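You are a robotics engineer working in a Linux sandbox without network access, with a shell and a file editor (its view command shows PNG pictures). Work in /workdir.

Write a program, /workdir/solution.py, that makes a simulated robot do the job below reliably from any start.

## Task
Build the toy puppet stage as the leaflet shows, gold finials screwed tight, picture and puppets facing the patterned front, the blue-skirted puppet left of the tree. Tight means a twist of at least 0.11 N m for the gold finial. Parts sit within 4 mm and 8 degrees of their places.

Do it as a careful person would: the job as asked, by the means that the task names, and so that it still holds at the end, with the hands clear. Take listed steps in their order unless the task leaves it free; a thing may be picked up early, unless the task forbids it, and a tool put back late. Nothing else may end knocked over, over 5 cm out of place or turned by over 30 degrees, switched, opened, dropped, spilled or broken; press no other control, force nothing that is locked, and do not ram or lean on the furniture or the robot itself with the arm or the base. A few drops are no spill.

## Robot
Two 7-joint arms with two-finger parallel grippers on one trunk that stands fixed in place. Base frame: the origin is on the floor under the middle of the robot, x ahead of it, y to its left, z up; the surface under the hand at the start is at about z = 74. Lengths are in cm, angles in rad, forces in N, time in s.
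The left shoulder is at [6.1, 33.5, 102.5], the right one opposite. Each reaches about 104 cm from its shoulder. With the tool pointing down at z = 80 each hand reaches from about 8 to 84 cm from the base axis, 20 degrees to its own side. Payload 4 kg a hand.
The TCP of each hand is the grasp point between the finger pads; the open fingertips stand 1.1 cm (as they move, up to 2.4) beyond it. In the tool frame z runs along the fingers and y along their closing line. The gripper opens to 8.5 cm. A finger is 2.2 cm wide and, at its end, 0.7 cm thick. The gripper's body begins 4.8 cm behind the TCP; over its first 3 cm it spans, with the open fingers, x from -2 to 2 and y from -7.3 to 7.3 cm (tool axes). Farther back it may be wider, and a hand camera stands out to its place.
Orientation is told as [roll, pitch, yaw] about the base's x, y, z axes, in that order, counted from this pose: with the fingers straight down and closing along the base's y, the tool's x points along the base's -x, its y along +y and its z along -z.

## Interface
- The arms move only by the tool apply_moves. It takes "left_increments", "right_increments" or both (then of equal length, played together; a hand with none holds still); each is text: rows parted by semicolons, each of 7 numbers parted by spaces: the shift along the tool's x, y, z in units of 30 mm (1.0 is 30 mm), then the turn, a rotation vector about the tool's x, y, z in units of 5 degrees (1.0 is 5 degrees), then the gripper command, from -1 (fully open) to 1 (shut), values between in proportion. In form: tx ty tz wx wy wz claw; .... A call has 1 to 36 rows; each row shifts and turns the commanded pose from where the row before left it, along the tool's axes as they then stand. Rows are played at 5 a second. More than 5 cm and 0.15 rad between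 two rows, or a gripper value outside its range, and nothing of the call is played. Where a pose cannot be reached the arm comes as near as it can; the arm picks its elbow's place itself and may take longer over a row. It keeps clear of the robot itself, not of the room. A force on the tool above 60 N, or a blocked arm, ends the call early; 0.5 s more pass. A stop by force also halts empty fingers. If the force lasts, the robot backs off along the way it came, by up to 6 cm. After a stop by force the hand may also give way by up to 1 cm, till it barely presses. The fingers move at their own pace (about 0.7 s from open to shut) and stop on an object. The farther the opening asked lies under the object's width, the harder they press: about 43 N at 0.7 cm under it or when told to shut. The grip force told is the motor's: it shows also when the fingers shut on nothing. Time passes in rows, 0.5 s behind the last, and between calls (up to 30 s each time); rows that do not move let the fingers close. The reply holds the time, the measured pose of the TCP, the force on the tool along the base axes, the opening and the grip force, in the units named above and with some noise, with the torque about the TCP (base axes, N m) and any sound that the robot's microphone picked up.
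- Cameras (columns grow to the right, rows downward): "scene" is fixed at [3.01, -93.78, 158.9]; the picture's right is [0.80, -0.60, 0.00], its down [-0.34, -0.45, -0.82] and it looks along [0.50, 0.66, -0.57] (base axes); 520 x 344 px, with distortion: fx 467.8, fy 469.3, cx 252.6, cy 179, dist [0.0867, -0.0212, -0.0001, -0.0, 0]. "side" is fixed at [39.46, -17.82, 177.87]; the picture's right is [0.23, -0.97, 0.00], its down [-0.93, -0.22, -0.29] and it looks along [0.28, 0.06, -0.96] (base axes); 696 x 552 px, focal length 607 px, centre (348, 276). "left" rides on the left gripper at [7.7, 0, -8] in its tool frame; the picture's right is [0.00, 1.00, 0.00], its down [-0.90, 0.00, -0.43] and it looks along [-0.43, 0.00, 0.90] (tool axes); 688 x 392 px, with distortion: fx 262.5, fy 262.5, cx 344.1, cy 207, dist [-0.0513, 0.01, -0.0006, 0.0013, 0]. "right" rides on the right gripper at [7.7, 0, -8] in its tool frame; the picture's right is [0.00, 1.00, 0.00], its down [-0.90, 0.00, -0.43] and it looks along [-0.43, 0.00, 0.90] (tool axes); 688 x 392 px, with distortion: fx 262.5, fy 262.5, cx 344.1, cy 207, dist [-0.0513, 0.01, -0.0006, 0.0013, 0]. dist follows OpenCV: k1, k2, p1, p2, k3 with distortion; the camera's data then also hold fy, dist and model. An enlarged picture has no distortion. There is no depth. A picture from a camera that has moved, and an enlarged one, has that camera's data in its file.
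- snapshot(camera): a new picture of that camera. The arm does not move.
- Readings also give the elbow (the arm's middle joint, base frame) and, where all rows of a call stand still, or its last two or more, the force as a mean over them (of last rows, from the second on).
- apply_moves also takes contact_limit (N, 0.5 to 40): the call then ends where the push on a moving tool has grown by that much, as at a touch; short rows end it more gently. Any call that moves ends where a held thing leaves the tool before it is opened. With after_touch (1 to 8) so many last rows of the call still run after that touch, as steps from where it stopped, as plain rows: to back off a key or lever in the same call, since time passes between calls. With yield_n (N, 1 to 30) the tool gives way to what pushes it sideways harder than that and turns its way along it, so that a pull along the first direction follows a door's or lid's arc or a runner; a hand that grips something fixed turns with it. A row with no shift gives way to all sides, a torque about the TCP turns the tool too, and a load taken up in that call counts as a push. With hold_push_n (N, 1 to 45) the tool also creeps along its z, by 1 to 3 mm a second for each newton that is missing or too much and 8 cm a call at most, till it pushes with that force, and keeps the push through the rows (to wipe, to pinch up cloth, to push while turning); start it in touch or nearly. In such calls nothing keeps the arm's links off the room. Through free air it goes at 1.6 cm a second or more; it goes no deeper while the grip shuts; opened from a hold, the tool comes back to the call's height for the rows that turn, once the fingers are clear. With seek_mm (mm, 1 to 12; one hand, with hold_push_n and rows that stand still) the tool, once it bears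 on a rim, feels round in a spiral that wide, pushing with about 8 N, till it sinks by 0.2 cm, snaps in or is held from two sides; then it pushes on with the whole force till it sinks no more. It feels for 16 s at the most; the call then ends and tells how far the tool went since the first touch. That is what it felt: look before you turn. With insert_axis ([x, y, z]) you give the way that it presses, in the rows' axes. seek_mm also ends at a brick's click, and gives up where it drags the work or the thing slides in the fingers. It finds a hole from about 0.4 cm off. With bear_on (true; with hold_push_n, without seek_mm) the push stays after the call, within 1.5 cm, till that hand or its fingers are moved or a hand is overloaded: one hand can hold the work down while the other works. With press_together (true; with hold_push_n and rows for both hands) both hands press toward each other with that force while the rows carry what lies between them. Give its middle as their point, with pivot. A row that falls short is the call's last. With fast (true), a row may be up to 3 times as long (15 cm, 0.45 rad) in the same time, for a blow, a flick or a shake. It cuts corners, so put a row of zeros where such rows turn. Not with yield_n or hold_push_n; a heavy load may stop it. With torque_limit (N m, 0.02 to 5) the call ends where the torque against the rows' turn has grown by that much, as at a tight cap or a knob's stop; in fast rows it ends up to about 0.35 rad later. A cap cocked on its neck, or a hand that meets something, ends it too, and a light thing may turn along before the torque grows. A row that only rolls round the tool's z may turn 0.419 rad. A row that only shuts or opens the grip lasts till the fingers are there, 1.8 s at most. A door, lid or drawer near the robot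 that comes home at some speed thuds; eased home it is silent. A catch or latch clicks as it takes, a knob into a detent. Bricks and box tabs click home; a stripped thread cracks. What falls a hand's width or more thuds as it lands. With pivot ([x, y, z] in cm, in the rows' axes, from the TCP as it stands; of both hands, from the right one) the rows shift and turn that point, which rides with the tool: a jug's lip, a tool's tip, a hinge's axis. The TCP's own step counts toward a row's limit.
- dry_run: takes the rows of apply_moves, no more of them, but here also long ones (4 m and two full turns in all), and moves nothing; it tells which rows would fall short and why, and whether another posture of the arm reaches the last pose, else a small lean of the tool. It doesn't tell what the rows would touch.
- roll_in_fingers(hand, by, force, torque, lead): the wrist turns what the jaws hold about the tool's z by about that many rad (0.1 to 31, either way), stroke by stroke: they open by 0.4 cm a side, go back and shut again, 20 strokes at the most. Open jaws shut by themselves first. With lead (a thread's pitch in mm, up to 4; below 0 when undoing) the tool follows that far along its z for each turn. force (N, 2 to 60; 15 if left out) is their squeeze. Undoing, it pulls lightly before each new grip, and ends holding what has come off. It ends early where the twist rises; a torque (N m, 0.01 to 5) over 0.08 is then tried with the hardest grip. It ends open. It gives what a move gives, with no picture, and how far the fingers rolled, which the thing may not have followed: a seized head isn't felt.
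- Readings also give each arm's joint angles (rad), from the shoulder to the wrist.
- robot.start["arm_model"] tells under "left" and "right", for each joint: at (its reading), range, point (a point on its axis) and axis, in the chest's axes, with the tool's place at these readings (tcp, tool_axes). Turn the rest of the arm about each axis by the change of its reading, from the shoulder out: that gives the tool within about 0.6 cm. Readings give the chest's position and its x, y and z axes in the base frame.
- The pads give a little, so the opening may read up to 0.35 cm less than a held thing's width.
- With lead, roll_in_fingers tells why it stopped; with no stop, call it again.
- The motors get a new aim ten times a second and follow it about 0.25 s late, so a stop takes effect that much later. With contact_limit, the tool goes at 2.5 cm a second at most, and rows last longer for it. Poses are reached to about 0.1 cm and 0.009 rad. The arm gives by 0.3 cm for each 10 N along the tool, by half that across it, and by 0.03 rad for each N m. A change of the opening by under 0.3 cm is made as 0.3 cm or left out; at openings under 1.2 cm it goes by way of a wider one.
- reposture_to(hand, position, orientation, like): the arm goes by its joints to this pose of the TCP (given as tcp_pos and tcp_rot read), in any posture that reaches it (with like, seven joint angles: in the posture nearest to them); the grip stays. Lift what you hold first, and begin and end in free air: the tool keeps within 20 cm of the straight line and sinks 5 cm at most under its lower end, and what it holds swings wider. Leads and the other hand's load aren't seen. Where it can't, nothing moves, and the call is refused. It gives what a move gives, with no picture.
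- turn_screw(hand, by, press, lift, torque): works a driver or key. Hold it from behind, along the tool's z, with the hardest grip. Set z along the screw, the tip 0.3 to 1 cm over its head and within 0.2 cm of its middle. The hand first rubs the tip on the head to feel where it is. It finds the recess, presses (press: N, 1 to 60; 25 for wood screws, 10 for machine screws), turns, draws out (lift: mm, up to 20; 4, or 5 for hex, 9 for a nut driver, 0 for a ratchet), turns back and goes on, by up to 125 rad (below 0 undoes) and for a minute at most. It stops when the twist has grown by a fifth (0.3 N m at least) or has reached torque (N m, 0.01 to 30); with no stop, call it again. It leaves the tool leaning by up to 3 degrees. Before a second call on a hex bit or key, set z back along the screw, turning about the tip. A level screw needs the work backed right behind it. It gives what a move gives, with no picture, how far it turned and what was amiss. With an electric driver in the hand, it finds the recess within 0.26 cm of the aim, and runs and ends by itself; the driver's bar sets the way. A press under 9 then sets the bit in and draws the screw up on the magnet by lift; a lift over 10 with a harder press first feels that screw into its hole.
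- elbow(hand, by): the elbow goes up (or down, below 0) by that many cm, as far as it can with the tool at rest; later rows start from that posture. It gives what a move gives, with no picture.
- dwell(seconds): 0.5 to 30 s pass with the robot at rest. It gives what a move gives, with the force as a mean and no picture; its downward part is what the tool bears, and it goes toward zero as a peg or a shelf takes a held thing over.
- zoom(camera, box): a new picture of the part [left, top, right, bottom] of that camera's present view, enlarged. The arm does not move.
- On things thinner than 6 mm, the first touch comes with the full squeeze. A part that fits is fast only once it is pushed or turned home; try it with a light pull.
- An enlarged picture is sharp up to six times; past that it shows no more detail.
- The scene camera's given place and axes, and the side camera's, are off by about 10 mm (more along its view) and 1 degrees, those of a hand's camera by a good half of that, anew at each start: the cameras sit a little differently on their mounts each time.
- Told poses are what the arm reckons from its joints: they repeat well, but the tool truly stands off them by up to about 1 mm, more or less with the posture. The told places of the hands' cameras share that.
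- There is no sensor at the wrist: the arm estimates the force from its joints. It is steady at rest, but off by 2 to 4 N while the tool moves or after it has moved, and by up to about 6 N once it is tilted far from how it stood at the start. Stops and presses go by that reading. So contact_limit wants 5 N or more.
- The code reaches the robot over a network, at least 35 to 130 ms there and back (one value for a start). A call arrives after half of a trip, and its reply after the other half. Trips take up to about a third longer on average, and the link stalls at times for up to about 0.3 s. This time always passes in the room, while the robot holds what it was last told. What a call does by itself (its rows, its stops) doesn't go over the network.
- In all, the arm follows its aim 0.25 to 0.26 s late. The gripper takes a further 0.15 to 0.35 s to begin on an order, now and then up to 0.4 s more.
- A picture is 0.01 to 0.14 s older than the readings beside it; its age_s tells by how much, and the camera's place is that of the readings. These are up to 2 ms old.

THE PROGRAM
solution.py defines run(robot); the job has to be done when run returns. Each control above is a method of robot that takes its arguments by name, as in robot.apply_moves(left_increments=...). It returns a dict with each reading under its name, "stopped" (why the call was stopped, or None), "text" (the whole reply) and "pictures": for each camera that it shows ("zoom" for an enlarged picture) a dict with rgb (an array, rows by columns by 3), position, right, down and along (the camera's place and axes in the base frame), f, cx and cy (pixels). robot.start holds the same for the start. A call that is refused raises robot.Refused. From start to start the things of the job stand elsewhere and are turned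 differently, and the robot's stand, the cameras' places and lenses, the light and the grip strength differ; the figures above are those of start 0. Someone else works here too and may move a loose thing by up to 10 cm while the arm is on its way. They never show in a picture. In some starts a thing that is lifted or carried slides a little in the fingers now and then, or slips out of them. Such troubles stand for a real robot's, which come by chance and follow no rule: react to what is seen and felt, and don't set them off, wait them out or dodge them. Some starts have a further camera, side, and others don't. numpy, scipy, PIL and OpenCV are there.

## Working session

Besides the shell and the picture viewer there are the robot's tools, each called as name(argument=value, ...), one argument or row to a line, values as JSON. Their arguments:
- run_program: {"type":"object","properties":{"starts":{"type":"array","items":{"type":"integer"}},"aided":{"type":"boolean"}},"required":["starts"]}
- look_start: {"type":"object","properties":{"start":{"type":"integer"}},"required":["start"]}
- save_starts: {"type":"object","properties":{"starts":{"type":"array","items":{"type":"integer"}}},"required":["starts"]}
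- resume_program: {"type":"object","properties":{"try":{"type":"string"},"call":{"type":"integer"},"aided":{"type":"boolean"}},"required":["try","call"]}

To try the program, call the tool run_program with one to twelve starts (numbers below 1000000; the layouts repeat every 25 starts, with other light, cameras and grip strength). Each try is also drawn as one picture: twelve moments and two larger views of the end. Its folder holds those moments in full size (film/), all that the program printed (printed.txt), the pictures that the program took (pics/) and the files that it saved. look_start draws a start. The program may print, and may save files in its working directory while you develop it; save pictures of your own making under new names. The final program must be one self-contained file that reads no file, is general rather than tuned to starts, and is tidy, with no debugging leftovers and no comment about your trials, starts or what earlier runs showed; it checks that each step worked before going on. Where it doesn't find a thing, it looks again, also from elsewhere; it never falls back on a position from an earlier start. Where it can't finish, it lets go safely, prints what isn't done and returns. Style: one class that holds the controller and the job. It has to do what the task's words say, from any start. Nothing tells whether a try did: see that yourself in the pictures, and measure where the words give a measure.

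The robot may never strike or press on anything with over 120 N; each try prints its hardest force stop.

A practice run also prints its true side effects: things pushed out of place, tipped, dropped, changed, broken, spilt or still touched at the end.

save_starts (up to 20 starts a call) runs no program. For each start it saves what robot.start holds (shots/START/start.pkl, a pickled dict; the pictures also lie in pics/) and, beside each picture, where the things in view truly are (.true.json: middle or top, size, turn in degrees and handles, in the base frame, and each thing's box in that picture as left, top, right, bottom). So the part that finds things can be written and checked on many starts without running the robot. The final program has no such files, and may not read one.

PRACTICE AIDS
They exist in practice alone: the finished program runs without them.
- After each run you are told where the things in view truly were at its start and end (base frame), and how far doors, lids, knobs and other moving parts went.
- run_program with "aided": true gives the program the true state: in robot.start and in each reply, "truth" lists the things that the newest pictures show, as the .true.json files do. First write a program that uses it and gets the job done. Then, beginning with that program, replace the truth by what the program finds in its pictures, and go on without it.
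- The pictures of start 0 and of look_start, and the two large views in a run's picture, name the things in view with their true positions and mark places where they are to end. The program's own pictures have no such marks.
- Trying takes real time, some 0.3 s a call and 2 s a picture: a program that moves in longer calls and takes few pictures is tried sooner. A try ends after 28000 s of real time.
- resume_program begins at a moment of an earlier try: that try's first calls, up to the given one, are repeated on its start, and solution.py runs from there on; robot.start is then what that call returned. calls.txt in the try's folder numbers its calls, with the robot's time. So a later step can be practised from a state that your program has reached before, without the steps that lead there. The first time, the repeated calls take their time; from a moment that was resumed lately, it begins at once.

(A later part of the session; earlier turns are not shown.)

```bash
cd /workdir/work; sed -n 600,908p src/f_job.py
```

```text
    def stance_cost(self, hand, part, grip, stance):
        """What it costs to grip a part that stands at the first of a stance's poses and to take it
        through the others; infinite where the arm cannot, or the open hand has no room."""
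        arm, tools = self.arms[hand], np.array(stance.frames) @ grip.pose
        far, near = self.approach(hand, tools[0], grip.depth)
        joints = [easiest(arm, tool) for tool in (near, tools[0], tools[-1])]
        if any(posture is None for posture in joints):
            return np.inf
        opened, shut = hand_balls(grip.width + 2 * min(grip.gap, stance.gap)), hand_balls(grip.width)
        others = self.known(part) + self.room
        path = carried(opened, [far, *line(far, near, 3), *line(near, tools[0], 1)])
        if clearance(path, [Record(form=part.form, pose=stance.frames[0])]).min() < 0.3:
            return np.inf
        room = min(clearance(path, others).min(), clearance(carried(shut, tools), others).min(),
                   clearance(link_balls(arm, joints[0]), others) - 2)
        if room < 0.15:
            return np.inf
        repeats = np.dot((1, 5), apart(part.tried, tools[0])) < 2
        return strain(arm, np.array(joints)).max() + 3 * max(1 - room, 0) + 3 * repeats.sum()

    def ranked(self, hand, grip, stances):
        """The stances that are within an arm's reach with a grip, by the least that they cost."""
        arm, found = self.arms[hand], []
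        for stance in stances:
            spans = norm(wrist_of(arm, np.array(stance.frames) @ grip.pose), axis=1)
            if 27 < spans.min() and spans.max() < arm.reach:
                found.append((stance.cost + 0.8 * max(spans.max() - arm.reach + 3, 0), stance))
        return by_cost(found)

    def cheapest(self, hand, part, grip, stances):
        """The cost of the best of some stances for a grip, and that stance."""
        best, choice = np.inf, None
        for cost, stance in self.ranked(hand, grip, stances):
            if cost < best - 0.3:
                cost += self.stance_cost(hand, part, grip, stance)
                best, choice = (cost, stance) if cost < best else (best, choice)
        return best, choice

    def pick_stances(self, part):
        """The turns in which a part can be taken as standing, each with its lift."""
        lift, twins = self.lift_of(part), part.use.twins
        picks = [(0.0, part.pose @ pose(rotation=turn(k * 2 * np.pi / twins * Z)))
                 for k in range(twins)]
        if twins == 2 and not part.fallen:
            picks = [(3.0 * (frame[0, 0] < 0), frame) for _, frame in picks]
        if part.kind == "backdrop" and part.base:
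            picks.append((6.0, part.pose @ pose(rotation=turn(-0.05 * Y))))
        return [Record(cost=cost, gap=WIDE_GAP, frames=[frame, shifted(frame, lift)])
                for cost, frame in picks]

    def place_stances(self, part):
        """The turns in which a part can go in, each seated, just above that and hovering."""
        use, stances = part.use, []
        for spin in np.arange(use.twins if use.twins > 2 else 1) * 2 * np.pi / use.twins:
            entry = self.entry(part, spin)
            frames = [shifted(entry, rise * Z) for rise in (use.short - use.depth, 0.8)]
            stances.append(Record(cost=0.0, gap=SMALL_GAP, spin=spin,
                                  frames=[*frames, self.hover(part, spin)]))
        return stances

    def taking_grips(self, part):
        """For each hand, the grips in which it may take a part over, with their costs: those in
        which it can place the part, and those from below that let the other hand take it back."""
        places, below = self.place_stances(part), spare_pinches(part, pose(rotation=TOOL_DOWN), [])
        placing = {hand: by_cost((grip.cost + self.cheapest(hand, part, grip, places)[0], grip)
                                 for grip in part.use.grips) for hand in HANDS}
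        return {hand: by_cost(placing[hand] + [
            (AWKWARD + grip.cost + takeover(grip.pose, grip.width, placing[OTHER[hand]])[0], grip)
            for grip in below]) for hand in HANDS}

    def choose_grip(self, part, anyhow):
        """The hand and grip that suit both where a part lies and where it goes, or None.
        To get it `anyhow`, it may also be one from which the other hand can take the part over."""
        picks, places = self.pick_stances(part), self.place_stances(part)
        grips = part.use.grips + [narrowed(grip) for grip in part.use.grips]
        if anyhow:
            takers = self.taking_grips(part)
            for pick in picks[:2 if part.use.twins == 2 else 1]:
                grips += spare_pinches(part, pick.frames[0], self.known(part) + self.room)
        options = []
        for hand, grip in itertools.product(HANDS, grips):
            ranks = self.ranked(hand, grip, picks), self.ranked(hand, grip, places)
            if ranks[0] and (ranks[1] or anyhow):
                least = grip.cost + sum(rank[0][0] for rank in ranks if rank)
                options.append((least, hand, grip))
        best, plan = np.inf, None
        for least, hand, grip in by_cost(options):
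            if least > best - 0.3:
                break
            cost, pick = self.cheapest(hand, part, grip, picks)
            if grip.cost + cost < best:
                onward = self.cheapest(hand, part, grip, places)[0]
                passing = anyhow and onward > AWKWARD
                if passing:
                    onward = AWKWARD + takeover(grip.pose, grip.width, takers[OTHER[hand]])[0]
                if grip.cost + cost + onward < best:
                    best = grip.cost + cost + onward
                    plan = Record(hand=hand, grip=grip, passing=passing,
                                  stance=inv(part.pose) @ pick.frames[0])
        return plan

    def spot(self, hand, part):
        """Measures a part before the hand that is about to take it."""
        base, before, giver = self.parts[part.base or part.name], part.pose, self.holding(part)
        middle, corners = place(before, part.form.middle), self.corners(part)
        views = [self.photo(hand, np.vstack([corners + 3 * side for side in (X, -X, Y, -Y)]))]
        if giver:
            views.append(self.photo(giver, corners))
            self.follow_slide(giver, part, views)
            freedoms = self.held_freedoms(giver, part, 1)
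        elif part.base:
            views.append(self.photo(hand, self.corners(base)))
            freedoms = [(self.group(base), base.pose, SLIDING), ([part], before, STANDING)]
        else:
            part.pose = before if part.fallen else self.guesses(part, [before], views, 3)[0].pose
            freedoms = [([part], pose(middle), SLIDING)]
        fit(freedoms, views, self.known(), (1.0, 0.4, 0.15))
        if part.base not in (None, "floor") and part.fit < 0.5:
            leans = [trial(part, part.pose @ pose(rotation=turn(lean * Y)), (part.pose, TIPPING),
                           views, self.known(), (0.6, 0.3, 0.15)) for lean in (0, -0.06, 0.06)]
            vars(part).update(vars(max(leans, key=lambda guess: guess.score)))
        if giver:
            part.in_hand = inv(self.tool(giver)) @ part.pose
        elif part.use.twins > 2:
            part.pose = facing_as(part.pose, before)
        if borne_out(self.group(base)) < 0.35 or borne_out([part]) < 0.25:
            self.forget(base)
            raise RuntimeError(f"the {part.name} is not where it was")
        if norm(place(part.pose, part.form.middle) - middle) > 1.5:
            raise RuntimeError(f"the {part.name} was moved")

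    def reach_for(self, hand, part, grip, stance, then=()):
        """Brings the open fingers round a part, looking twice on the way."""
        def goal():
            return part.pose @ stance @ grip.pose

        self.jaws[hand], offered = grip.width + 2 * grip.gap, bool(self.holding(part))
        far, near = self.approach(hand, goal(), grip.depth + 3 * offered)
        self.travel(hand, [(0, far)], [*line(far, near), *line(near, goal()), *then], not offered)
        self.spot(hand, part)
        self.slide(hand, self.approach(hand, goal(), grip.depth)[1], 1.2)
        self.spot(hand, part)
        self.slide(hand, self.approach(hand, goal(), grip.depth)[1])
        if not self.feel(hand, goal(), 0.5):
            raise RuntimeError(f"the fingers met something on the way to the {part.name}")
        self.settle(hand, goal(), goal()[:3, 3], 0.06)
        if np.dot(apart(self.tool(hand), goal()), (1, 5)) > 0.7:
            raise RuntimeError(f"the {hand} hand falls short of the {part.name}")
        return goal()

    def grasp(self, hand, part, grip, stance):
        """Closes a hand on a part."""
        goal = self.reach_for(hand, part, grip, stance)
        offset = inv(self.tool(hand)) @ goal
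        self.set_jaws(hand, 0)
        if abs(self.state[hand + "_opening"] - grip.width) > 0.4:
            self.set_jaws(hand, grip.width + 2 * grip.gap)
            raise RuntimeError(f"the fingers did not close on the {part.name}")
        part.in_hand = nudge(np.r_[offset[:3, 3] * (1, 0, 1), turn_of(offset) * Y]) @ inv(grip.pose)
        self.held, part.grip = {hand: part, OTHER[hand]: None}, grip

    def choose_drag(self, part):
        """The hand, its press on a part and the shift that best take that part into the open."""
        skin, stances = np.insert(place(part.pose, part.form.skin) + 0.4 * Z, 3, 0, axis=1), []
        for azimuth in np.arange(16) * np.pi / 8:
            shifts = np.outer(np.arange(8), turn(azimuth * Z) @ X)
            gaps = clearance(skin + np.insert(shifts[1:, None], 3, 0, axis=2), self.known(part))
            if skin[:, 0].min() + shifts[-1, 0] > TABLE_FRONT and gaps.min() > -0.3:
                stances.append(Record(cost=-gaps.sum(), gap=0, shift=shifts[-1],
                                      frames=[part.pose, *copies(part.pose, shifts - STANDOFF * Z)]))
        for grips in presses(part):
            options = [(grip.cost + cost, hand, grip, stance.shift)
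                       for hand, grip in itertools.product(HANDS, grips)
                       for cost, stance in [self.cheapest(hand, part, grip, stances)] if stance]
            if options:
                return by_cost(options)[0][1:]
        raise RuntimeError(f"neither hand can get at the {part.name}")

    def drag(self, part):
        """Draws a fallen part out of a tight spot, under the shut fingertips."""
        hand, grip, shift = self.choose_drag(part)
        goal = self.reach_for(hand, part, grip, np.eye(4))
        self.forget(part)
        self.feel(hand, shifted(goal, -(STANDOFF + 0.3) * Z), 0.2)
        self.play(hand, line(self.tool(hand), shifted(self.tool(hand), shift), 0.4), hold_push_n=TOUCH)
        self.slide(hand, within_reach(self.arms[hand], shifted(self.tool(hand), 5 * Z)))

    def pick(self, part):
        """Takes a part and lifts it clear. Gives the hand that holds it."""
        plan = self.choose_grip(part, part.fallen) or self.choose_grip(part, True)
        if plan is None:
            if part.fallen and spare_pinches(part, part.pose, self.room):
                self.drag(part)
            raise RuntimeError(f"no grip suited the {part.name}")
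        lift, part.passing = self.lift_of(part), plan.passing
        part.tried = np.vstack([part.tried, [part.pose @ plan.stance @ plan.grip.pose]])
        self.grasp(plan.hand, part, plan.grip, plan.stance)
        if part.base:
            board = self.parts[part.base]
            socket = board.packings[0][part.name]
            board.packings = [packing for packing in board.packings if packing.pop(part.name) is socket]
        part.base, part.haunts = None, [part.pose, self.parts["floor"].pose @ part.seat]
        self.slide(plan.hand, within_reach(self.arms[plan.hand], shifted(self.tool(plan.hand), lift)))
        return plan.hand

    # ------------------------------------------------------------------------- handing over

    def meeting_cost(self, hand, tool, part):
        """What it costs a hand to come straight up to a pose in free air; infinite if it cannot."""
        arm, path = self.arms[hand], line(tool, tool @ pose(-13 * Z))
        wrists = wrist_of(arm, np.array([tool, path[-1]]))
        spans = norm(wrists, axis=1)
        if spans.min() < 32 or spans.max() > arm.reach - 3 or wrists[:, 0].min() < 8:
            return np.inf
        joints = easiest(arm, path[-1])
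        trail = None if joints is None else follow(arm, joints, [*path[::-1], tool])
        balls = carried(hand_balls(WIDEST)[::3], [tool, path[-1]])
        if trail is None or clearance(balls, self.known(part) + self.room).min() < 3:
            return np.inf
        return strain(arm, trail).max()

    def meetings(self, giver, part, grip):
        """Poses of a hand in which the other can take a part from it, with what each costs."""
        goals = []
        for rotation in Rotation.from_quat(self.dice.normal(size=(1500, 4))).as_matrix():
            frame = pose(self.dice.uniform(*MEETING_SPACE), rotation) @ pose(-part.form.middle)
            tools = {giver: frame @ inv(part.in_hand), OTHER[giver]: frame @ grip.pose}
            if tools["left"][1, 2] < tools["right"][1, 2] - 0.6:
                cost = sum(self.meeting_cost(hand, tool, part) for hand, tool in tools.items())
                if cost < np.inf:
                    goals.append((3 * cost, tools[giver]))
        return goals

    def hand_over(self, giver, part):
        """Passes a part to the other hand, for the sake of a better grip. Gives that hand."""
        taker, first = OTHER[giver], part.grip
        grip = takeover(inv(part.in_hand), first.width, self.taking_grips(part)[taker])[1]
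        if grip is None:
            raise RuntimeError(f"the {taker} hand has no room to take the {part.name} over")
        self.park(taker)
        self.travel(giver, self.meetings(giver, part, grip))
        self.grasp(taker, part, grip, np.eye(4))
        part.passing = not self.cheapest(taker, part, grip, self.place_stances(part))[1]
        self.release(giver, first)
        return taker

    # ------------------------------------------------------------------------------ placing

    def junctions(self, part):
        """For each tip, two rings of six marks round it and one round its mouth."""
        ring = lathe([(0.7, 0)], count=6)
        return [np.vstack([tip + ring + 0.3 * Z, tip + ring + 1.6 * Z, mouth + ring])
                for tip, mouth in zip(place(part.pose, part.use.tips), self.mouths(part))]

    def junction_photos(self, hand, part):
        eye, views = self.camera(hand)[:3, 3], []
        balls = np.vstack([self.robot_balls(side) for side in HANDS])
        lens = Record(pose=self.camera(hand), cover=np.full((392, 688), np.inf),
                      **vars(self.lenses[hand]))
        for k, marks in enumerate(self.junctions(part)):
            if (norm(eye - marks[0]) < 62 and pixels(lens, marks)[2].all()
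                    and self.visible(eye, marks, balls) > 0.3):
                views.append(self.photo(hand, np.vstack([marks, marks[-6:] - 1.5 * Z])))
                views[-1].junction, views[-1].sight = k, unit(eye - marks.mean(0))
        return views

    def sightings(self, hand, part, tip):
        """Pictures of a whole part, and close ones of where it goes in.

        If a tip is given, the other hand moves until that tip was seen from two sides.
        """
        observer, corners = OTHER[hand], self.corners(part)
        corners = np.vstack([corners + 1.5 * Z, corners - 3 * Z])
        wholes, details = [self.photo(hand, corners)], self.junction_photos(hand, part)
        for moves_left in (0,) if tip is None else (3, 2, 1, 0):
            more = self.junction_photos(observer, part)
            if more or tip is None:
                wholes.append(self.photo(observer, corners))
            details += more
            sights = [view.sight for view in details if view.junction == tip]
            if (not moves_left or len(wholes) > 1 and doubt(sights) < CROSSED
                    or not self.watch(observer, self.junctions(part)[tip], sights, len(wholes) == 1)):
                break
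        return wholes, details

    def stage_freedoms(self, part, afresh):
        """How the stage may have shifted, and within it the parts that take another."""
        floor = self.parts["floor"]
        group = [item for item in (self.tidy(floor) if afresh else self.group(floor))
                 if item is not part]
        freedoms = [(group, floor.pose, np.multiply(RESTING, 3 if afresh else 1))]
        for support in group:
            if support.name in part.supports and support is not floor:
                riders = [item for item in group
                          if len(part.supports) == 1 and support.name in item.supports]
                freedoms.append(([support, *riders], support.pose, SWAYING))
        return freedoms

    def held_freedoms(self, hand, part, share):
        """How a held part may have shifted between the pads, and rolled if it is round."""
        return [([part], self.tool(hand) @ pose(Z), np.multiply(PINCHED, share)),
                *(([part], part.pose @ axle, np.multiply(ROLLING, share)) for axle in part.use.axles)]

    def follow_slide(self, hand, part, views):
        """Finds a held part anew if it has slid or swung between the pads."""
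        tool, parts = self.tool(hand), self.known()
        pad, closing = tool @ pose(Z), tool[:3, 1]
        best = trial(part, part.pose, (pad, PINCHED), views, parts, (0.6, 0.3))
        for swing, shift in ((0.3, 2.4), (1.0, 3.6)):
```

```bash
cd /workdir/work; cat src/e_plan.py src/d_arm.py
```

```text
# ------------------------------------------------------------------------------- handling

WIDE_GAP, SMALL_GAP, LEAST_GAP = 1.2, 0.7, 0.45  # beside each open finger
STANDOFF = 1.5  # under fingertips that are about to press on something


def by_cost(options):
    """Some tuples that each begin with a cost, the cheapest first."""
    return sorted(options, key=lambda option: option[0])


def pinch(kind, tip, along, across, width, gap, cost):
    """A grip with the fingertips at a point of a part."""
    rotation = np.c_[np.cross(across, along), across, along]
    depth = 30 - cast(SHAPES[kind], tip - 30 * along, along[None])[0][0]
    return Record(pose=pose(tip - fingertip(width) * along, rotation), depth=np.clip(depth, 3, 8),
                  width=width, gap=gap, cost=cost)


def pinches(kind, closings, width, points, tilts, bites, lowest=-np.inf, best=0):
    """Ways to pinch a standing part, tilted from upright about the closing line.

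    The fingertips reach a bite beyond a point, but no lower than `lowest`. The first closing
    line, point and bite and the tilt `best` are liked most.
    """
    grips = []
    for (c, closing), (p, point), (b, bite), tilt, side in itertools.product(
            enumerate(closings), enumerate(np.array(points, float)), enumerate(bites),
            sorted({*tilts, *np.negative(tilts)}), SIDES):
        angle = np.radians(tilt)
        along = turn(angle * closing) @ unit(closing[2] * closing - Z)
        if abs(tilt) < 80:
            bite = min(bite, (point[2] - lowest - 1.1 * abs(np.sin(angle))) / np.cos(angle))
        grips.append(pinch(kind, point + bite * along, along, side * closing, width, WIDE_GAP,
                           abs(abs(tilt) - best) / 15 + c + 0.4 * p + 0.5 * b))
    return grips


def narrowed(grip):
    """A grip with the fingers barely open, for want of room."""
    return Record(**{**vars(grip), "gap": LEAST_GAP, "cost": grip.cost + 4})


def spare_pinches(part, frame, others):
    """Ways to pinch a part from above however it lies, each as deep as the things round it allow."""
    down, bites, grips = -frame[2, :3], np.arange(1.5, -0.25, -0.1), []
    for k, (closing, width, point) in enumerate(FALLEN[part.kind].handles):
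        closing = unit(np.cross(down, Z + 0.001 * X)) if closing is None else closing
        if abs(closing @ down) > 0.9:
            continue
        straight = unit(down - closing * (closing @ down))
        for tilt, side in itertools.product(np.radians(spaced(70, 10)), SIDES):
            along = turn(tilt * closing) @ straight
            tool = pinch(part.kind, point, along, side * closing, width, 0, 0).pose
            tools = copies(tool, bites[:, None] * along)
            apt = clearance(carried(hand_balls(width + 0.5), tools),
                            [Record(form=part.form, pose=np.eye(4))]) > 0
            for gap, cost in ((SMALL_GAP, 2), (LEAST_GAP, 4)):
                balls = np.vstack([hand_balls(width + more) for more in (0, 2 * gap)])
                free = apt & (clearance(carried(balls, frame @ tools), others) > 0.16)
                if free.any():
                    bite = bites[free.argmax()]
                    grips.append(pinch(part.kind, point + bite * along, along, side * closing, width,
                                       gap, cost + 0.3 * k + tilt ** 2 + 2 * max(0.8 - bite, 0)))
                    break
    return grips


def presses(part):
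    """Ways to hold the shut fingertips a little over a part; high spots near its middle first."""
    down, level = -part.pose[2, :3], square_to(part.pose[2, :3])
    offsets = grid(spaced(3, 0.75), spaced(3, 0.75)) @ level
    starts = part.form.middle + offsets - 30 * down
    depths = np.array([cast(part.form, start, down[None])[0][0] for start in starts])
    for k in np.argsort(depths + 0.6 * norm(offsets, axis=1))[:min(np.isfinite(depths).sum(), 12)]:
        tip = starts[k] + (depths[k] - STANDOFF) * down
        yield [pinch(part.kind, tip, turn(tilt * across) @ down, across, 0, 0, 3 * abs(tilt))
               for across in (turn(yaw * down) @ level[0] for yaw in np.arange(12) * np.pi / 6)
               for tilt in spaced(0.6, 0.3)]


def takeover(held_at, width, options):
    """The best of some (cost, grip) options that a hand at a pose on the part leaves room for."""
    def swept(tool, width, gap):
        balls = np.vstack([hand_balls(width + more) for more in (0, 2 * gap)])
        return carried(balls, [tool @ pose(-back * Z) for back in (0, 1.5, 3, 6)])

    giving, best = swept(held_at, width, SMALL_GAP), (np.inf, None)
    for cost, grip in options:
        if cost < best[0] - 0.3 and held_at[:3, 2] @ grip.pose[:3, 2] < 0.5:
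            taking = swept(grip.pose, grip.width, grip.gap)
            room = min(*ball_gap(taking, giving[0]), *ball_gap(giving, taking[0]))
            if room > 0.5 and cost + max(2.5 - room, 0) < best[0]:
                best = cost + max(2.5 - room, 0), grip
    return best


def handling(tips, depth, grips, twins=1, hover=(0, 0, 3), short=0.0, inset=0.0, axles=()):
    """How a kind of part goes in.

    Its tips sink by `depth` into their mouths, or stop `short` of that; each is aimed an `inset`
    toward the other. It looks the same in `twins` turns about z. It is first measured at `hover`
    from where the tips meet the mouths. Between the pads it may roll about the z of its `axles`.
    """
    tips = np.array(tips, float)
    return Record(tips=tips, mouths=tips + depth * Z - inset * np.sign(tips) * Y, depth=depth,
                  grips=grips, twins=twins, hover=np.array(hover, float), short=short, axles=axles)


def both_ends(y, z):
    return [(0, y, z), (0, -y, z)]


def puppet_handling(kind):
    return handling([(0, 0, -1.77)], 1.77, pinches(
        kind, [Y], 1.85, [(0, 0, 6.7)], (0, 15, 30, 45), [1.4], 5.15), axles=[np.eye(4)])


OFF_THE_ARCH = turn(-0.14 * Y) @ X  # a closing line that leans the knuckles clear of the gable
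HANDLING = {
    "post": handling([(0, 0, -1.7)], 1.7, pinches(
        "post", [Y, X], 2.0, [(0, 0, 9.5), (0, 0, 7), (0, 0, 12)], range(45, 136, 15), [1.8],
        best=45)),
    "backdrop": handling(both_ends(11.8, 0), 15, pinches(
        "backdrop", [X], 0.5, [(0, y, 14.8) for y in (0, 2, -2, 4, -4, 6, -6, 8, -8, 10, -10)],
        range(0, 61, 10), [3.8, 5, 6.2]), hover=(-3.5, 0, 1), inset=0.13),
    "gable": handling(both_ends(STUD_AT[1], 0), 2.8, pinches(
        "gable", [X], 1.3, [(0, 0, 3.7)], (0, 10, 20, 30, 40), [2, 0.7], 1.85), twins=2),
    "finial": handling([(0, 0, 0)], 1.2, pinches(
        "finial", [Y], 2.5, [(0, 0, 1.4)], (0, 15, 30, 40, 50), [1], 0.3), twins=12, short=0.5),
    "trestle": handling([(0, 0, -1.7)], 1.7, pinches(
        "trestle", [Y], 1.4, [(0, 0, 2.3)], (0, 15, 30, 45), [2], 0.6), twins=2),
    "trunk": handling(both_ends(TRESTLE_AT[1], -1.35), 2.25, pinches(
        "trunk", [OFF_THE_ARCH, X], 3.3, [(0, 0, 0), *both_ends(3, 0)], (0, 15, 30), [1.2], -0.85),
        twins=2, hover=(-2, 0, 2), inset=0.06, axles=[pose(rotation=turn(np.pi / 2 * X))]),
    "tree": handling([(0, 0, -1.77)], 1.77, pinches(
        "tree", [X], 0.6, [(0, 0, 5.5)], (0, 15, 30, 45), [1.8])),
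    "blue puppet": puppet_handling("blue puppet"), "red puppet": puppet_handling("red puppet"),
}


def toppled(tilt, axis=Y, rolls=1, about_axis=Z):
    return [turn(np.radians(tilt) * axis) @ turn(k * 2 * np.pi / rolls * about_axis)
            for k in range(rolls)]


def fallen(rests, *handles):
    """The turns in which a fallen part may rest, and its handles: closing line, width and points.
    A round part has no closing line of its own."""
    return Record(rests=rests, handles=[(closing, width, np.array(point, float))
                                        for closing, width, points in handles for point in points])


def heights(*levels):
    return [level * Z for level in levels]


FALLEN_PUPPET = fallen(toppled(93, rolls=8), (None, 1.85, heights(6.7)), (None, 2.55, heights(1.1)))
FALLEN = {
    "post": fallen(toppled(90, rolls=4), *((closing, 2.0, heights(7.5, 10, 5, 12.5, 2.5))
                                           for closing in (X, Y))),
    "backdrop": fallen(toppled(0) + [rest for tilt in (30, 50, 90) for rest in toppled(tilt, rolls=2)],
                       (X, 0.5, [*both_ends(10, 7.4), *both_ends(10, 12.8), *both_ends(10, 2)])),
    "gable": fallen(toppled(0) + toppled(92), (Z, 1.6, both_ends(10.3, 0.8) + both_ends(12, 0.8))),
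    "finial": fallen(toppled(0) + toppled(90) + toppled(128), (None, 2.5, heights(0.9))),
    "trestle": fallen(toppled(90, X) + toppled(90) + toppled(180), (X, 4.4, heights(1.6)),
                      (Y, 1.4, heights(1.2))),
    "trunk": fallen(toppled(0, rolls=8, about_axis=Y), *(
        (turn(roll * Y) @ X, width, [0 * Y, *both_ends(3.5, 0), *both_ends(7, 0)])
        for roll, width in ((0, 3.3), (0.7, 3.3), (-0.7, 3.3), (np.pi / 2, 2.8)))),
    "tree": fallen(toppled(90), (Y, 5.6, heights(2.9)), (X, 0.6, [*both_ends(1.5, 3), 6.5 * Z])),
    "blue puppet": FALLEN_PUPPET, "red puppet": FALLEN_PUPPET,
}

# The leaflet's steps: name, kind, place and turn on the floor, and what each tip goes into.
HALF_TURN = turn(np.pi * Z)
POSTS, TRESTLES = ("left post", "right post"), ("left trestle", "right trestle")
FINIALS = ("left finial", "right finial")
STEPS = [
    ("right post", "post", pose((POST_AT[0], -POST_AT[1], 0)), ["floor"]),
    ("left post", "post", pose((*POST_AT, 0), HALF_TURN), ["floor"]),
    ("backdrop", "backdrop", pose((POST_AT[0], 0, 0)), POSTS),
    ("gable", "gable", pose((POST_AT[0], 0, 15)), POSTS),
    ("right finial", "finial", pose((STUD_AT[0], -STUD_AT[1], 16.6)), ["right post"]),
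    ("left finial", "finial", pose((*STUD_AT, 16.6)), ["left post"]),
    ("right trestle", "trestle", pose((TRESTLE_AT[0], -TRESTLE_AT[1], 0)), ["floor"]),
    ("left trestle", "trestle", pose((*TRESTLE_AT, 0)), ["floor"]),
    ("trunk", "trunk", pose((TRESTLE_AT[0], 0, 3.3)), TRESTLES),
    ("tree", "tree", pose((TRESTLE_AT[0], 0, 4.7)), ["trunk"]),
    ("blue puppet", "blue puppet", pose((TRESTLE_AT[0], FIGURE_STEP, 4.7)), ["trunk"]),
    ("red puppet", "red puppet", pose((TRESTLE_AT[0], -FIGURE_STEP, 4.7)), ["trunk"]),
]

# Where parts stand in their holders. The three figures may take their sockets in any order.
FIGURES = ("tree", "red puppet", "blue puppet")
FIGURE_SOCKETS = [pose((-4.75, y, 0)) for y in (9, 0.5, -8)]
PACKINGS = {
    "floor": [{}],
    "post holder": [{"right post": pose((5.5, -5, 0)), "left post": pose((5.5, 5, 0), HALF_TURN),
                     "right trestle": pose((-4.5, -5, 0)), "left trestle": pose((-4.5, 5, 0))}],
    "figure holder": [{"backdrop": pose((5.95, 0, -1.8)), **dict(zip(order, FIGURE_SOCKETS))}
                      for order in itertools.permutations(FIGURES)],
}

# Room that the hands keep out of, from the floor's foot: the wall, and the cabinet with its fan.
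ROOM = [block((36, 60), 150, (0, 150)), block((-17, 45), (61, 110), (0, 18)),
        block((-5, 36), (62, 110), (18, 65))]
TABLE = block((-26, 60), 150, (-10, 0))
TABLE_FRONT = 44  # the least x at which a thing lies safely on the table

# How far things may be from where they are thought to be: along and about a frame's axes.
SLIDING = (0.5, 0.5, 0.03, 0.001, 0.001, 0.06)
RESTING = (0.06, 0.06, 0.02, 0.001, 0.001, 0.003)
STANDING = (0.04, 0.04, 0.02, 0.003, 0.003, 0.01)
SWAYING = (0.03, 0.03, 0.02, 0.012, 0.012, 0.01)
TIPPING = (0.1, 0.1, 0.02, 0.03, 0.03, 0.02)
CENTRING = (0.3, 0.3, 0.01, 0.001, 0.001, 0.001)
LOOSE = (0.3, 0.3, 0.3, 0.04, 0.04, 0.06)
LYING = (0.5, 0.5, 0.15, 0.02, 0.02, 0.3)
LEANING = (0.5, 0.5, 0.5, 0.15, 0.15, 0.15)
ROLLING = (0.001, 0.001, 0.001, 0.001, 0.001, 0.12)
PINCHED = (0.4, 0.15, 0.4, 0.005, 0.08, 0.005)

AWKWARD = 9  # the cost of a grip that is better handed over
LEVELS = np.array([0, 1.2, 2.3])  # on the table, against a board and on it
TOUCH = 6  # N
CROSSED = 2.2  # the doubt that is left by two good lines of sight
LEAD = 1.0  # of a long part's first tip over its second
STROKE_STEP, SHORT_STROKE = 0.14, 3  # rad, steps
LIGHT, FIRM = 0.4, 0.75  # squeezes; the light one slips round a finial at about 0.15 N m
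ATTEMPTS = 5
MEETING_SPACE = (42, -12, 102), (57, 12, 112)
LOOKOUTS = [(0, 0, 0), (6, 10, 0), (6, -12, 0), (-4, 0, -8)]
TRIAL_OFFSETS = np.array([0 * X, 0 * X, X, -X, Y, -Y, *(1.4 * grid(SIDES, SIDES, [0]))]) * 0.07
# ---------------------------------------------------------------------------- arm and hand

WIDEST = 8.5
CAMERA_AT = (7.7, 0, -8)
ROOMY = 4.0


def fingertip(opening):
    """How far the fingertips stand beyond the TCP."""
    return np.sqrt(5.71 ** 2 - (opening / 2 - 0.49) ** 2) - 3.2


def hand_balls(opening):
    """The gripper, its camera and the wrist as balls (x, y, z, radius) in the tool frame."""
    lean = np.arcsin((np.clip(opening, 0, WIDEST) / 2 - 0.49) / 5.71)
    swing = np.array([np.sin(lean), np.cos(lean)]) * 5.71
    shut = 0.72 - lean
    inner, outer = np.array([1.27, -7.66]), np.array([3.06, -8.3])
    knee = outer + 3.17 * np.array([np.cos(shut - 0.12), np.sin(shut - 0.12)])
    tip, face = fingertip(opening), opening / 2
    chains = [((face + 0.35, tip - 0.35), (face + 0.35, tip - 3.4), 6, (-0.75, 0, 0.75), 0.35),
              ((face + 0.85, tip - 1.3), (face + 0.95, tip - 4.2), 4, (-0.3, 0.3), 0.55),
              (outer + swing, knee, 6, (-0.65, 0.65), 0.72),
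              (inner + swing + (0.6, 0), inner + swing + (1, 0), 1, (-0.65, 0.65), 0.72),
              (inner + 0.85 * swing + (0.15, 0), inner, 5, (-1.4, 0, 1.4), 0.55),
              ((knee + outer) / 2, outer, 2, (-0.65, 0.65), 0.8)]
    balls = [(x, side * y, z, radius) for start, end, count, across, radius in chains
             for y, z in np.linspace(start, end, count) for x in across for side in SIDES]
    balls += [(0, y, -6.9, 2.1) for y in (-1.6, 1.6)]
    balls += [(0, 0, z, 3.9) for z in (-11, -14, -17, -20)]
    balls += [(0, 0, z, 4.7) for z in (-24, -27.5, -31)]
    balls += [(x, y, -10.1, 2) for x in (-4.2, 5.5, 8.2) for y in (-0.8, 0.8)]
    balls += [(5.9, y, -15.2, 2.1) for y in (-2.8, 0, 2.8)]
    return np.array(balls)


def arm_of(model, chest):
    """An arm's joints as twists in the base frame, with its shoulder and its links' lengths."""
    axes, points = unit(np.array(model["axis"])) @ chest[:3, :3].T, place(chest, model["point"])
    twists = np.zeros((7, 4, 4))
    twists[:, :3, :3], twists[:, :3, 3] = np.cross(np.eye(3), axes[:, None]), np.cross(points, axes)
    rotation = Rotation.from_matrix(np.transpose(model["tool_axes"])).as_matrix()
    low, high = np.transpose(model["range"])
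    arm = Record(at=np.array(model["at"]), low=low, high=high, twists=twists,
                 squares=twists @ twists, tool=chest @ pose(model["tcp"], rotation),
                 lines=np.stack([np.c_[points, np.ones(7)], np.c_[axes, np.zeros(7)]], 2))
    tool, points, axes = forward(arm, np.zeros(7))
    arm.upper, arm.lower, arm.hand = np.diff(np.r_[points[[1, 3, 5], 2], tool[2, 3]])
    arm.shoulder, arm.reach = np.r_[points[0, :2], points[1, 2]], arm.upper + arm.lower - 0.5
    arm.signs, arm.stretched = np.sign(axes[range(7), [2, 1] * 3 + [2]]), tool[:3, :3]
    return arm


def forward(arm, joints):
    """The tool's pose, and a point and the direction of each joint's axis."""
    angles = (joints - arm.at)[:, None, None]
    steps = np.eye(4) + np.sin(angles) * arm.twists + (1 - np.cos(angles)) * arm.squares
    frames = np.array(list(itertools.accumulate(steps, np.matmul)))
    lines = frames @ arm.lines
    return frames[-1] @ arm.tool, lines[:, :3, 0], lines[:, :3, 1]


def wrist_of(arm, tools):
    """From the shoulder to the wrist."""
    return tools[..., :3, 3] - arm.hand * tools[..., :3, 2] - arm.shoulder


def within_reach(arm, tool):
    """The pose, drawn level toward the shoulder if the arm is too short for it."""
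    wrist = wrist_of(arm, tool)
    spare = np.sqrt(max((arm.reach - 0.1) ** 2 - wrist[2] ** 2, 0)) - norm(wrist[:2])
    return shifted(tool, min(spare, 0) * unit(wrist * (1, 1, 0)))


def leant_back(arm, tool):
    """The pose, tilted about the TCP toward the shoulder if the arm is too short for it."""
    pull = within_reach(arm, tool)[:3, 3] - tool[:3, 3]
    return within_reach(arm, about(tool[:3, 3], np.cross(pull, tool[:3, 2]) / arm.hand) @ tool)


def postures(arm, tool):
    """The joint angles that give a pose, with the elbow swung to various sides."""
    def angles(frames):
        return np.c_[np.arctan2(frames[:, 1, 2], frames[:, 0, 2]), np.arccos(frames[:, 2, 2]),
                     np.arctan2(frames[:, 2, 1], -frames[:, 2, 0])]

    wrist = wrist_of(arm, tool)
    span, ahead = min(norm(wrist), arm.reach), unit(wrist)
    out = np.clip((arm.upper ** 2 - arm.lower ** 2 + span ** 2) / (2 * span), 0, arm.upper - 0.1)
    aside, swings = unit(np.cross(Z, ahead)), spaced(1.2, 0.15)[:, None]
    elbows = out * ahead + np.sqrt(arm.upper ** 2 - out ** 2) * (
        np.cos(swings) * np.cross(ahead, aside) + np.sin(swings) * aside)
    first, second = unit(elbows), unit(span * ahead - elbows)
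    hinge = unit(np.cross(first, second))
    upper, lower = (np.stack([np.cross(hinge, link), hinge, link], 2) for link in (first, second))
    joints = np.c_[angles(upper), np.arccos((first * second).sum(1)),
                   angles(lower.transpose(0, 2, 1) @ tool[:3, :3] @ arm.stretched.T)]
    for first in (0, 4):
        flipped = joints.copy()
        flipped[:, first:first + 3] = joints[:, first:first + 3] * (1, -1, 1) + (np.pi, 0, np.pi)
        joints = np.vstack([joints, flipped])
    joints = (joints * arm.signs + np.pi) % (2 * np.pi) - np.pi
    return joints[((joints > arm.low + 0.12) & (joints < arm.high - 0.12)).all(1)]


def strain(arm, joints):
    """A cost for postures near the joints' stops, twisted, or with the elbow swung out or back."""
    room = np.minimum(joints - arm.low, arm.high - joints)[..., [0, 1, 2, 4, 5, 6]]
    twisted = np.maximum(np.abs(joints[..., [0, 2, 4]]) - (1.4, 1.0, 1.3), 0)
    return ((10 * np.maximum(0.5 - room, 0) ** 2).sum(-1) + twisted ** 2 @ (2, 2, 0.3)
            + 2 * (np.sin(joints[..., 1]) * np.sin(joints[..., 2])) ** 2
            + 8 * np.maximum(0.4 - joints[..., 1], 0) ** 2)


def easiest(arm, tool):
    """The posture of least strain for a pose, or None."""
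    options = postures(arm, tool)
    return options[strain(arm, options).argmin()] if len(options) else None


def follow(arm, joints, path):
    """The postures in which an arm follows a path with the least motion.

    None if a joint would come to its stop, or whirl round near a singular posture.
    """
    low = np.minimum(arm.low + 0.1, joints - 0.03)
    high = np.maximum(arm.high - 0.1, joints + 0.03)
    trail = []
    for goal in path:
        tool, points, axes = forward(arm, joints)
        error = np.r_[goal[:3, 3] - tool[:3, 3], 30 * turn_of(goal[:3, :3] @ tool[:3, :3].T)]
        slopes = np.c_[np.cross(axes, tool[:3, 3] - points), 30 * axes]
        step = slopes @ np.linalg.solve(slopes.T @ slopes + 0.5 * np.eye(6), error)
        joints = joints + step
        joints[3] = max(joints[3], 0.15)
        if ((joints < low) | (joints > high)).any() or norm(error) > 8 or norm(step[::2]) > 0.3:
            return None
        trail.append(joints)
    return np.array(trail)


def link_balls(arm, joints):
    """The upper arm and the forearm as balls in the base frame."""
    points = forward(arm, joints)[1]
    return np.vstack([np.linspace([*arm.shoulder, 6], [*points[3], 7], 8),
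                      np.linspace([*points[3], 6.5], [*points[5], 5.5], 7)[1:]])


def carried(balls, tools):
    """Balls of the tool frame at each of several poses of the tool."""
    tools = np.reshape(tools, (-1, 4, 4))
    centres = balls[:, :3] @ tools[:, :3, :3].transpose(0, 2, 1) + tools[:, None, :3, 3]
    return np.dstack([centres, np.tile(balls[:, 3], (len(tools), 1))])


def clearance(balls, parts):
    """For each set of balls, the least gap to the parts, up to what counts as roomy."""
    centres, radii = balls[..., :3].reshape(-1, 3), balls[..., 3].ravel()
    gaps = np.full(len(radii), ROOMY)
    for part in parts:
        local, form = place(inv(part.pose), centres), part.form
        outside = np.maximum(form.low.min(0) - local, local - form.high.max(0)).max(1)
        near = outside - radii < gaps
        if near.any():
            gaps[near] = np.minimum(gaps[near], distance(form, local[near]) - radii[near])
    return gaps.reshape(balls.shape[:-1]).min(-1)


def ball_gap(balls, others):
    """For each set of balls, the least gap to some other balls."""
    spans = (balls[..., :3] ** 2).sum(-1)[..., None] + (others[:, :3] ** 2).sum(1)
    spans = np.sqrt(np.maximum(spans - 2 * balls[..., :3] @ others[:, :3].T, 0))
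    return (spans - balls[..., 3:] - others[:, 3]).min((-1, -2))


def paced(path, gaps, longest):
    """One pose a row along a path, slowly at its ends and where things are near."""
    lengths, angles = apart(path[:-1], path[1:])
    swept = lengths + 12 * angles
    from_end = np.minimum(np.cumsum(swept), np.cumsum(swept[::-1])[::-1])
    stride = np.minimum(1.2 + 1.1 * np.maximum(gaps[1:], 0), 0.8 + 0.6 * from_end)
    rows = np.max([swept / stride, lengths / longest, angles / 0.14], 0)
    clock = np.r_[0, np.cumsum(rows + 1e-6)]
    marks = np.interp(np.linspace(0, clock[-1], int(clock[-1]) + 2)[1:], clock, range(len(path)))
    starts = np.minimum(marks.astype(int), len(path) - 2)
    return [between(path[k], path[k + 1], mark - k) for k, mark in zip(starts, marks)]
```

```bash
cd /workdir/work; cat ed.py; cat ../solution.py; cat full_wrapper.py; cat droptest.py; cat exa.py; ls ../runs | tail -30; grep -n "hold_push" ../runs/051_start739/log.txt | cut -c1-400
```

```text
class Ed:
    def __init__(s,p): s.p='/workdir/work/'+p; s.s=open(s.p).read()
    def __enter__(s): return s
    def __exit__(s,t,*a):
        if t is None: open(s.p,'w').write(s.s)
    def rep(s,a,b):
        assert s.s.count(a)==1,(s.s.count(a),a); s.s=s.s.replace(a,b)
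    def between(s,start,end,new):
        i=s.s.index(start); j=s.s.index(end,i+1) if end else len(s.s); s.s=s.s[:i]+new+s.s[j:]
import sys; sys.path.insert(0,'/workdir/work')
from droptest import *
def run(robot):
    scenario(robot,'dr2',[(LATE[:7],['backdrop','*trunk']),(LATE,['*right trestle','*tree','*blue puppet']),(LATE[:7],['backdrop','left trestle']),(LATE,['*right post','*left trestle','red puppet'])])
import sys; sys.path.insert(0,'/workdir/work')
from devrun import *
def run(robot):
    b=start(robot)
    guarded(b.build)
from devrun import *
def droptest(robot,checkpoint,name,row,stop=None):
    b=start(robot,checkpoint=checkpoint,stop=stop); b.drops={name:row}; p=b.parts[name]
    def go():
        ok=b.persist(b.install,p); b.say('RESULT',ok); print('RESULT',ok)
    guarded(go)
def ticket(tag):
    for k in range(99):
        try: os.makedirs('/tmp/tickets/%s/%d'%(tag,k)); return k
        except FileExistsError: pass
class NoScrew(Dev):
    def screw(s,part): pass
    def choose_grip(s,part,anyhow):
        force=vars(s).setdefault('force',{})
        if part.fallen and force.get(part.name,0)>0: force[part.name]-=1; s.say('FORCED no grip'); return None
        return super().choose_grip(part,anyhow)
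import devrun; devrun.NoScrew=NoScrew
def scenario(robot,tag,plans):
    k=ticket(tag); names,drops=plans[k%len(plans)]; b=start(robot,cls=NoScrew); rng=np.random.default_rng(k+len(tag)*100)
    if norm(np.subtract(robot.start['pictures']['left']['position'],(35.66,15.61,116.42)))<.05: drops=[]
    b.force={n[1:]:2 for n in drops if n[0]=='*'}; b.drops={n.strip('*'):int(rng.integers(2,14)) for n in drops}; b.say('SCENARIO',k,b.drops)
    def go():
        if not b.persist(b.survey): return
        for n in names:
            p=b.parts[n]; need=list(p.supports)+(['gable'] if p.kind=='finial' else [])
            if all(q=='floor' or b.parts[q].done for q in need):
                ok=b.persist(b.install,p); b.say('RESULT',n,ok); print('RESULT',n,ok)
                if not ok:
                    for h in HANDS: b.persist(b.withdraw,h)
                    p.kind0=p.pose
                    if p.pose is None: b.missing=lambda old=b.missing,p=p:[q for q in old() if q is not p]
    guarded(go)
ALL=[n for n,*_ in STEPS]; EARLY=ALL[:6]; LATE=ALL[:4]+ALL[6:]
"""offline cases of examine"""
from t import *
import re,stage
from rum import NAME
def cases(runs):
    for d in sorted(sum([glob.glob('/workdir/runs/%s_start*'%r) for r in runs],[])):
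        run=d.split('/')[-1]
        for f in sorted(glob.glob(d+'/views/e*.pkl')):
            n=int(os.path.basename(f)[1:-4]); c=glob.glob(d+'/c%03d_examine_*'%n)
            if not c: continue
            name=c[0].split('_examine_')[1][:-4].replace('_',' '); e=Record(**pickle.load(open(f,'rb')))
            kind=next(k for nm,k,*_ in STEPS if nm==name); m=place(e.frame,SHAPES[kind].middle)
            T=[t for t in e.truth or [] if t['name']==NAME[kind]]; t=min(T,key=lambda t:norm(t['centre']-m)) if T else None
            yield Record(run=run,n=n,c=run+'/'+os.path.basename(c[0])[:-4],name=name,e=e,t=t,d=norm(t['centre']-m) if t else 99)
def load(k):
    B=builder(k.c)
    for p in B.parts.values(): vars(p).setdefault('tried',np.empty((0,4,4))); vars(p).setdefault('last',np.zeros(3))
    V=[loadview(k.run,j) for j in k.e.views]; B.close_views=lambda *a:V
    return B,B.parts[k.name],V
def tilt(T): return np.degrees(np.arccos(np.clip(T[2,2],-1,1)))
def one(k):
    B,p,V=load(k); t=time.process_time(); G=[]; tr=stage.trial
    def trial(*a): G.append(tr(*a)); return G[-1]
    stage.trial=trial; B.examine(p,k.e.frame); stage.trial=tr
    err=lambda T:norm(place(T,p.form.middle)-k.t['centre']) if k.t else -1
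    G.sort(key=lambda g:-g.merit); D=[]
    for g in G:
        if all(np.dot(apart(g.pose,h.pose),(1,8))>1.5 for h in D): D.append(g)
    G=D
    print(k.run,k.n,'%-13s'%k.name,'d %.1f'%k.d,'tilt',k.t and k.t['tilt'],'was',k.e.pose is not None and '%.1f'%err(k.e.pose),'->',p.pose is not None and 'FOUND %.2f t%.0f'%(err(p.pose),tilt(p.pose)),'|',' | '.join('%.1f t%.0f %.2f/%.2f/%.0f%s'%(err(g.pose),tilt(g.pose),g.score,g.fit,g.seen,'' if B.vacant(g) else 'X') for g in G[:3]),'%.0fs'%(time.process_time()-t),flush=True)
if __name__=='__main__':
    K=[k for k in cases(sys.argv[1].split(',')) if k.d<float(sys.argv[2]) and (len(sys.argv)<5 or any(w in k.name for w in sys.argv[4].split(',')))]
    for k in K[int(sys.argv[3])::2]: one(k)
049_start640
049_start641
049_start642
049_start643
049_start644
049_start648
050_start636
050_start700
050_start701
050_start702
050_start703
050_start704
050_start705
050_start706
050_start707
050_start710
050_start720
050_start721
051_start730
051_start731
051_start732
051_start733
051_start734
051_start735
051_start736
051_start737
051_start738
051_start739
051_start740
051_start741
```

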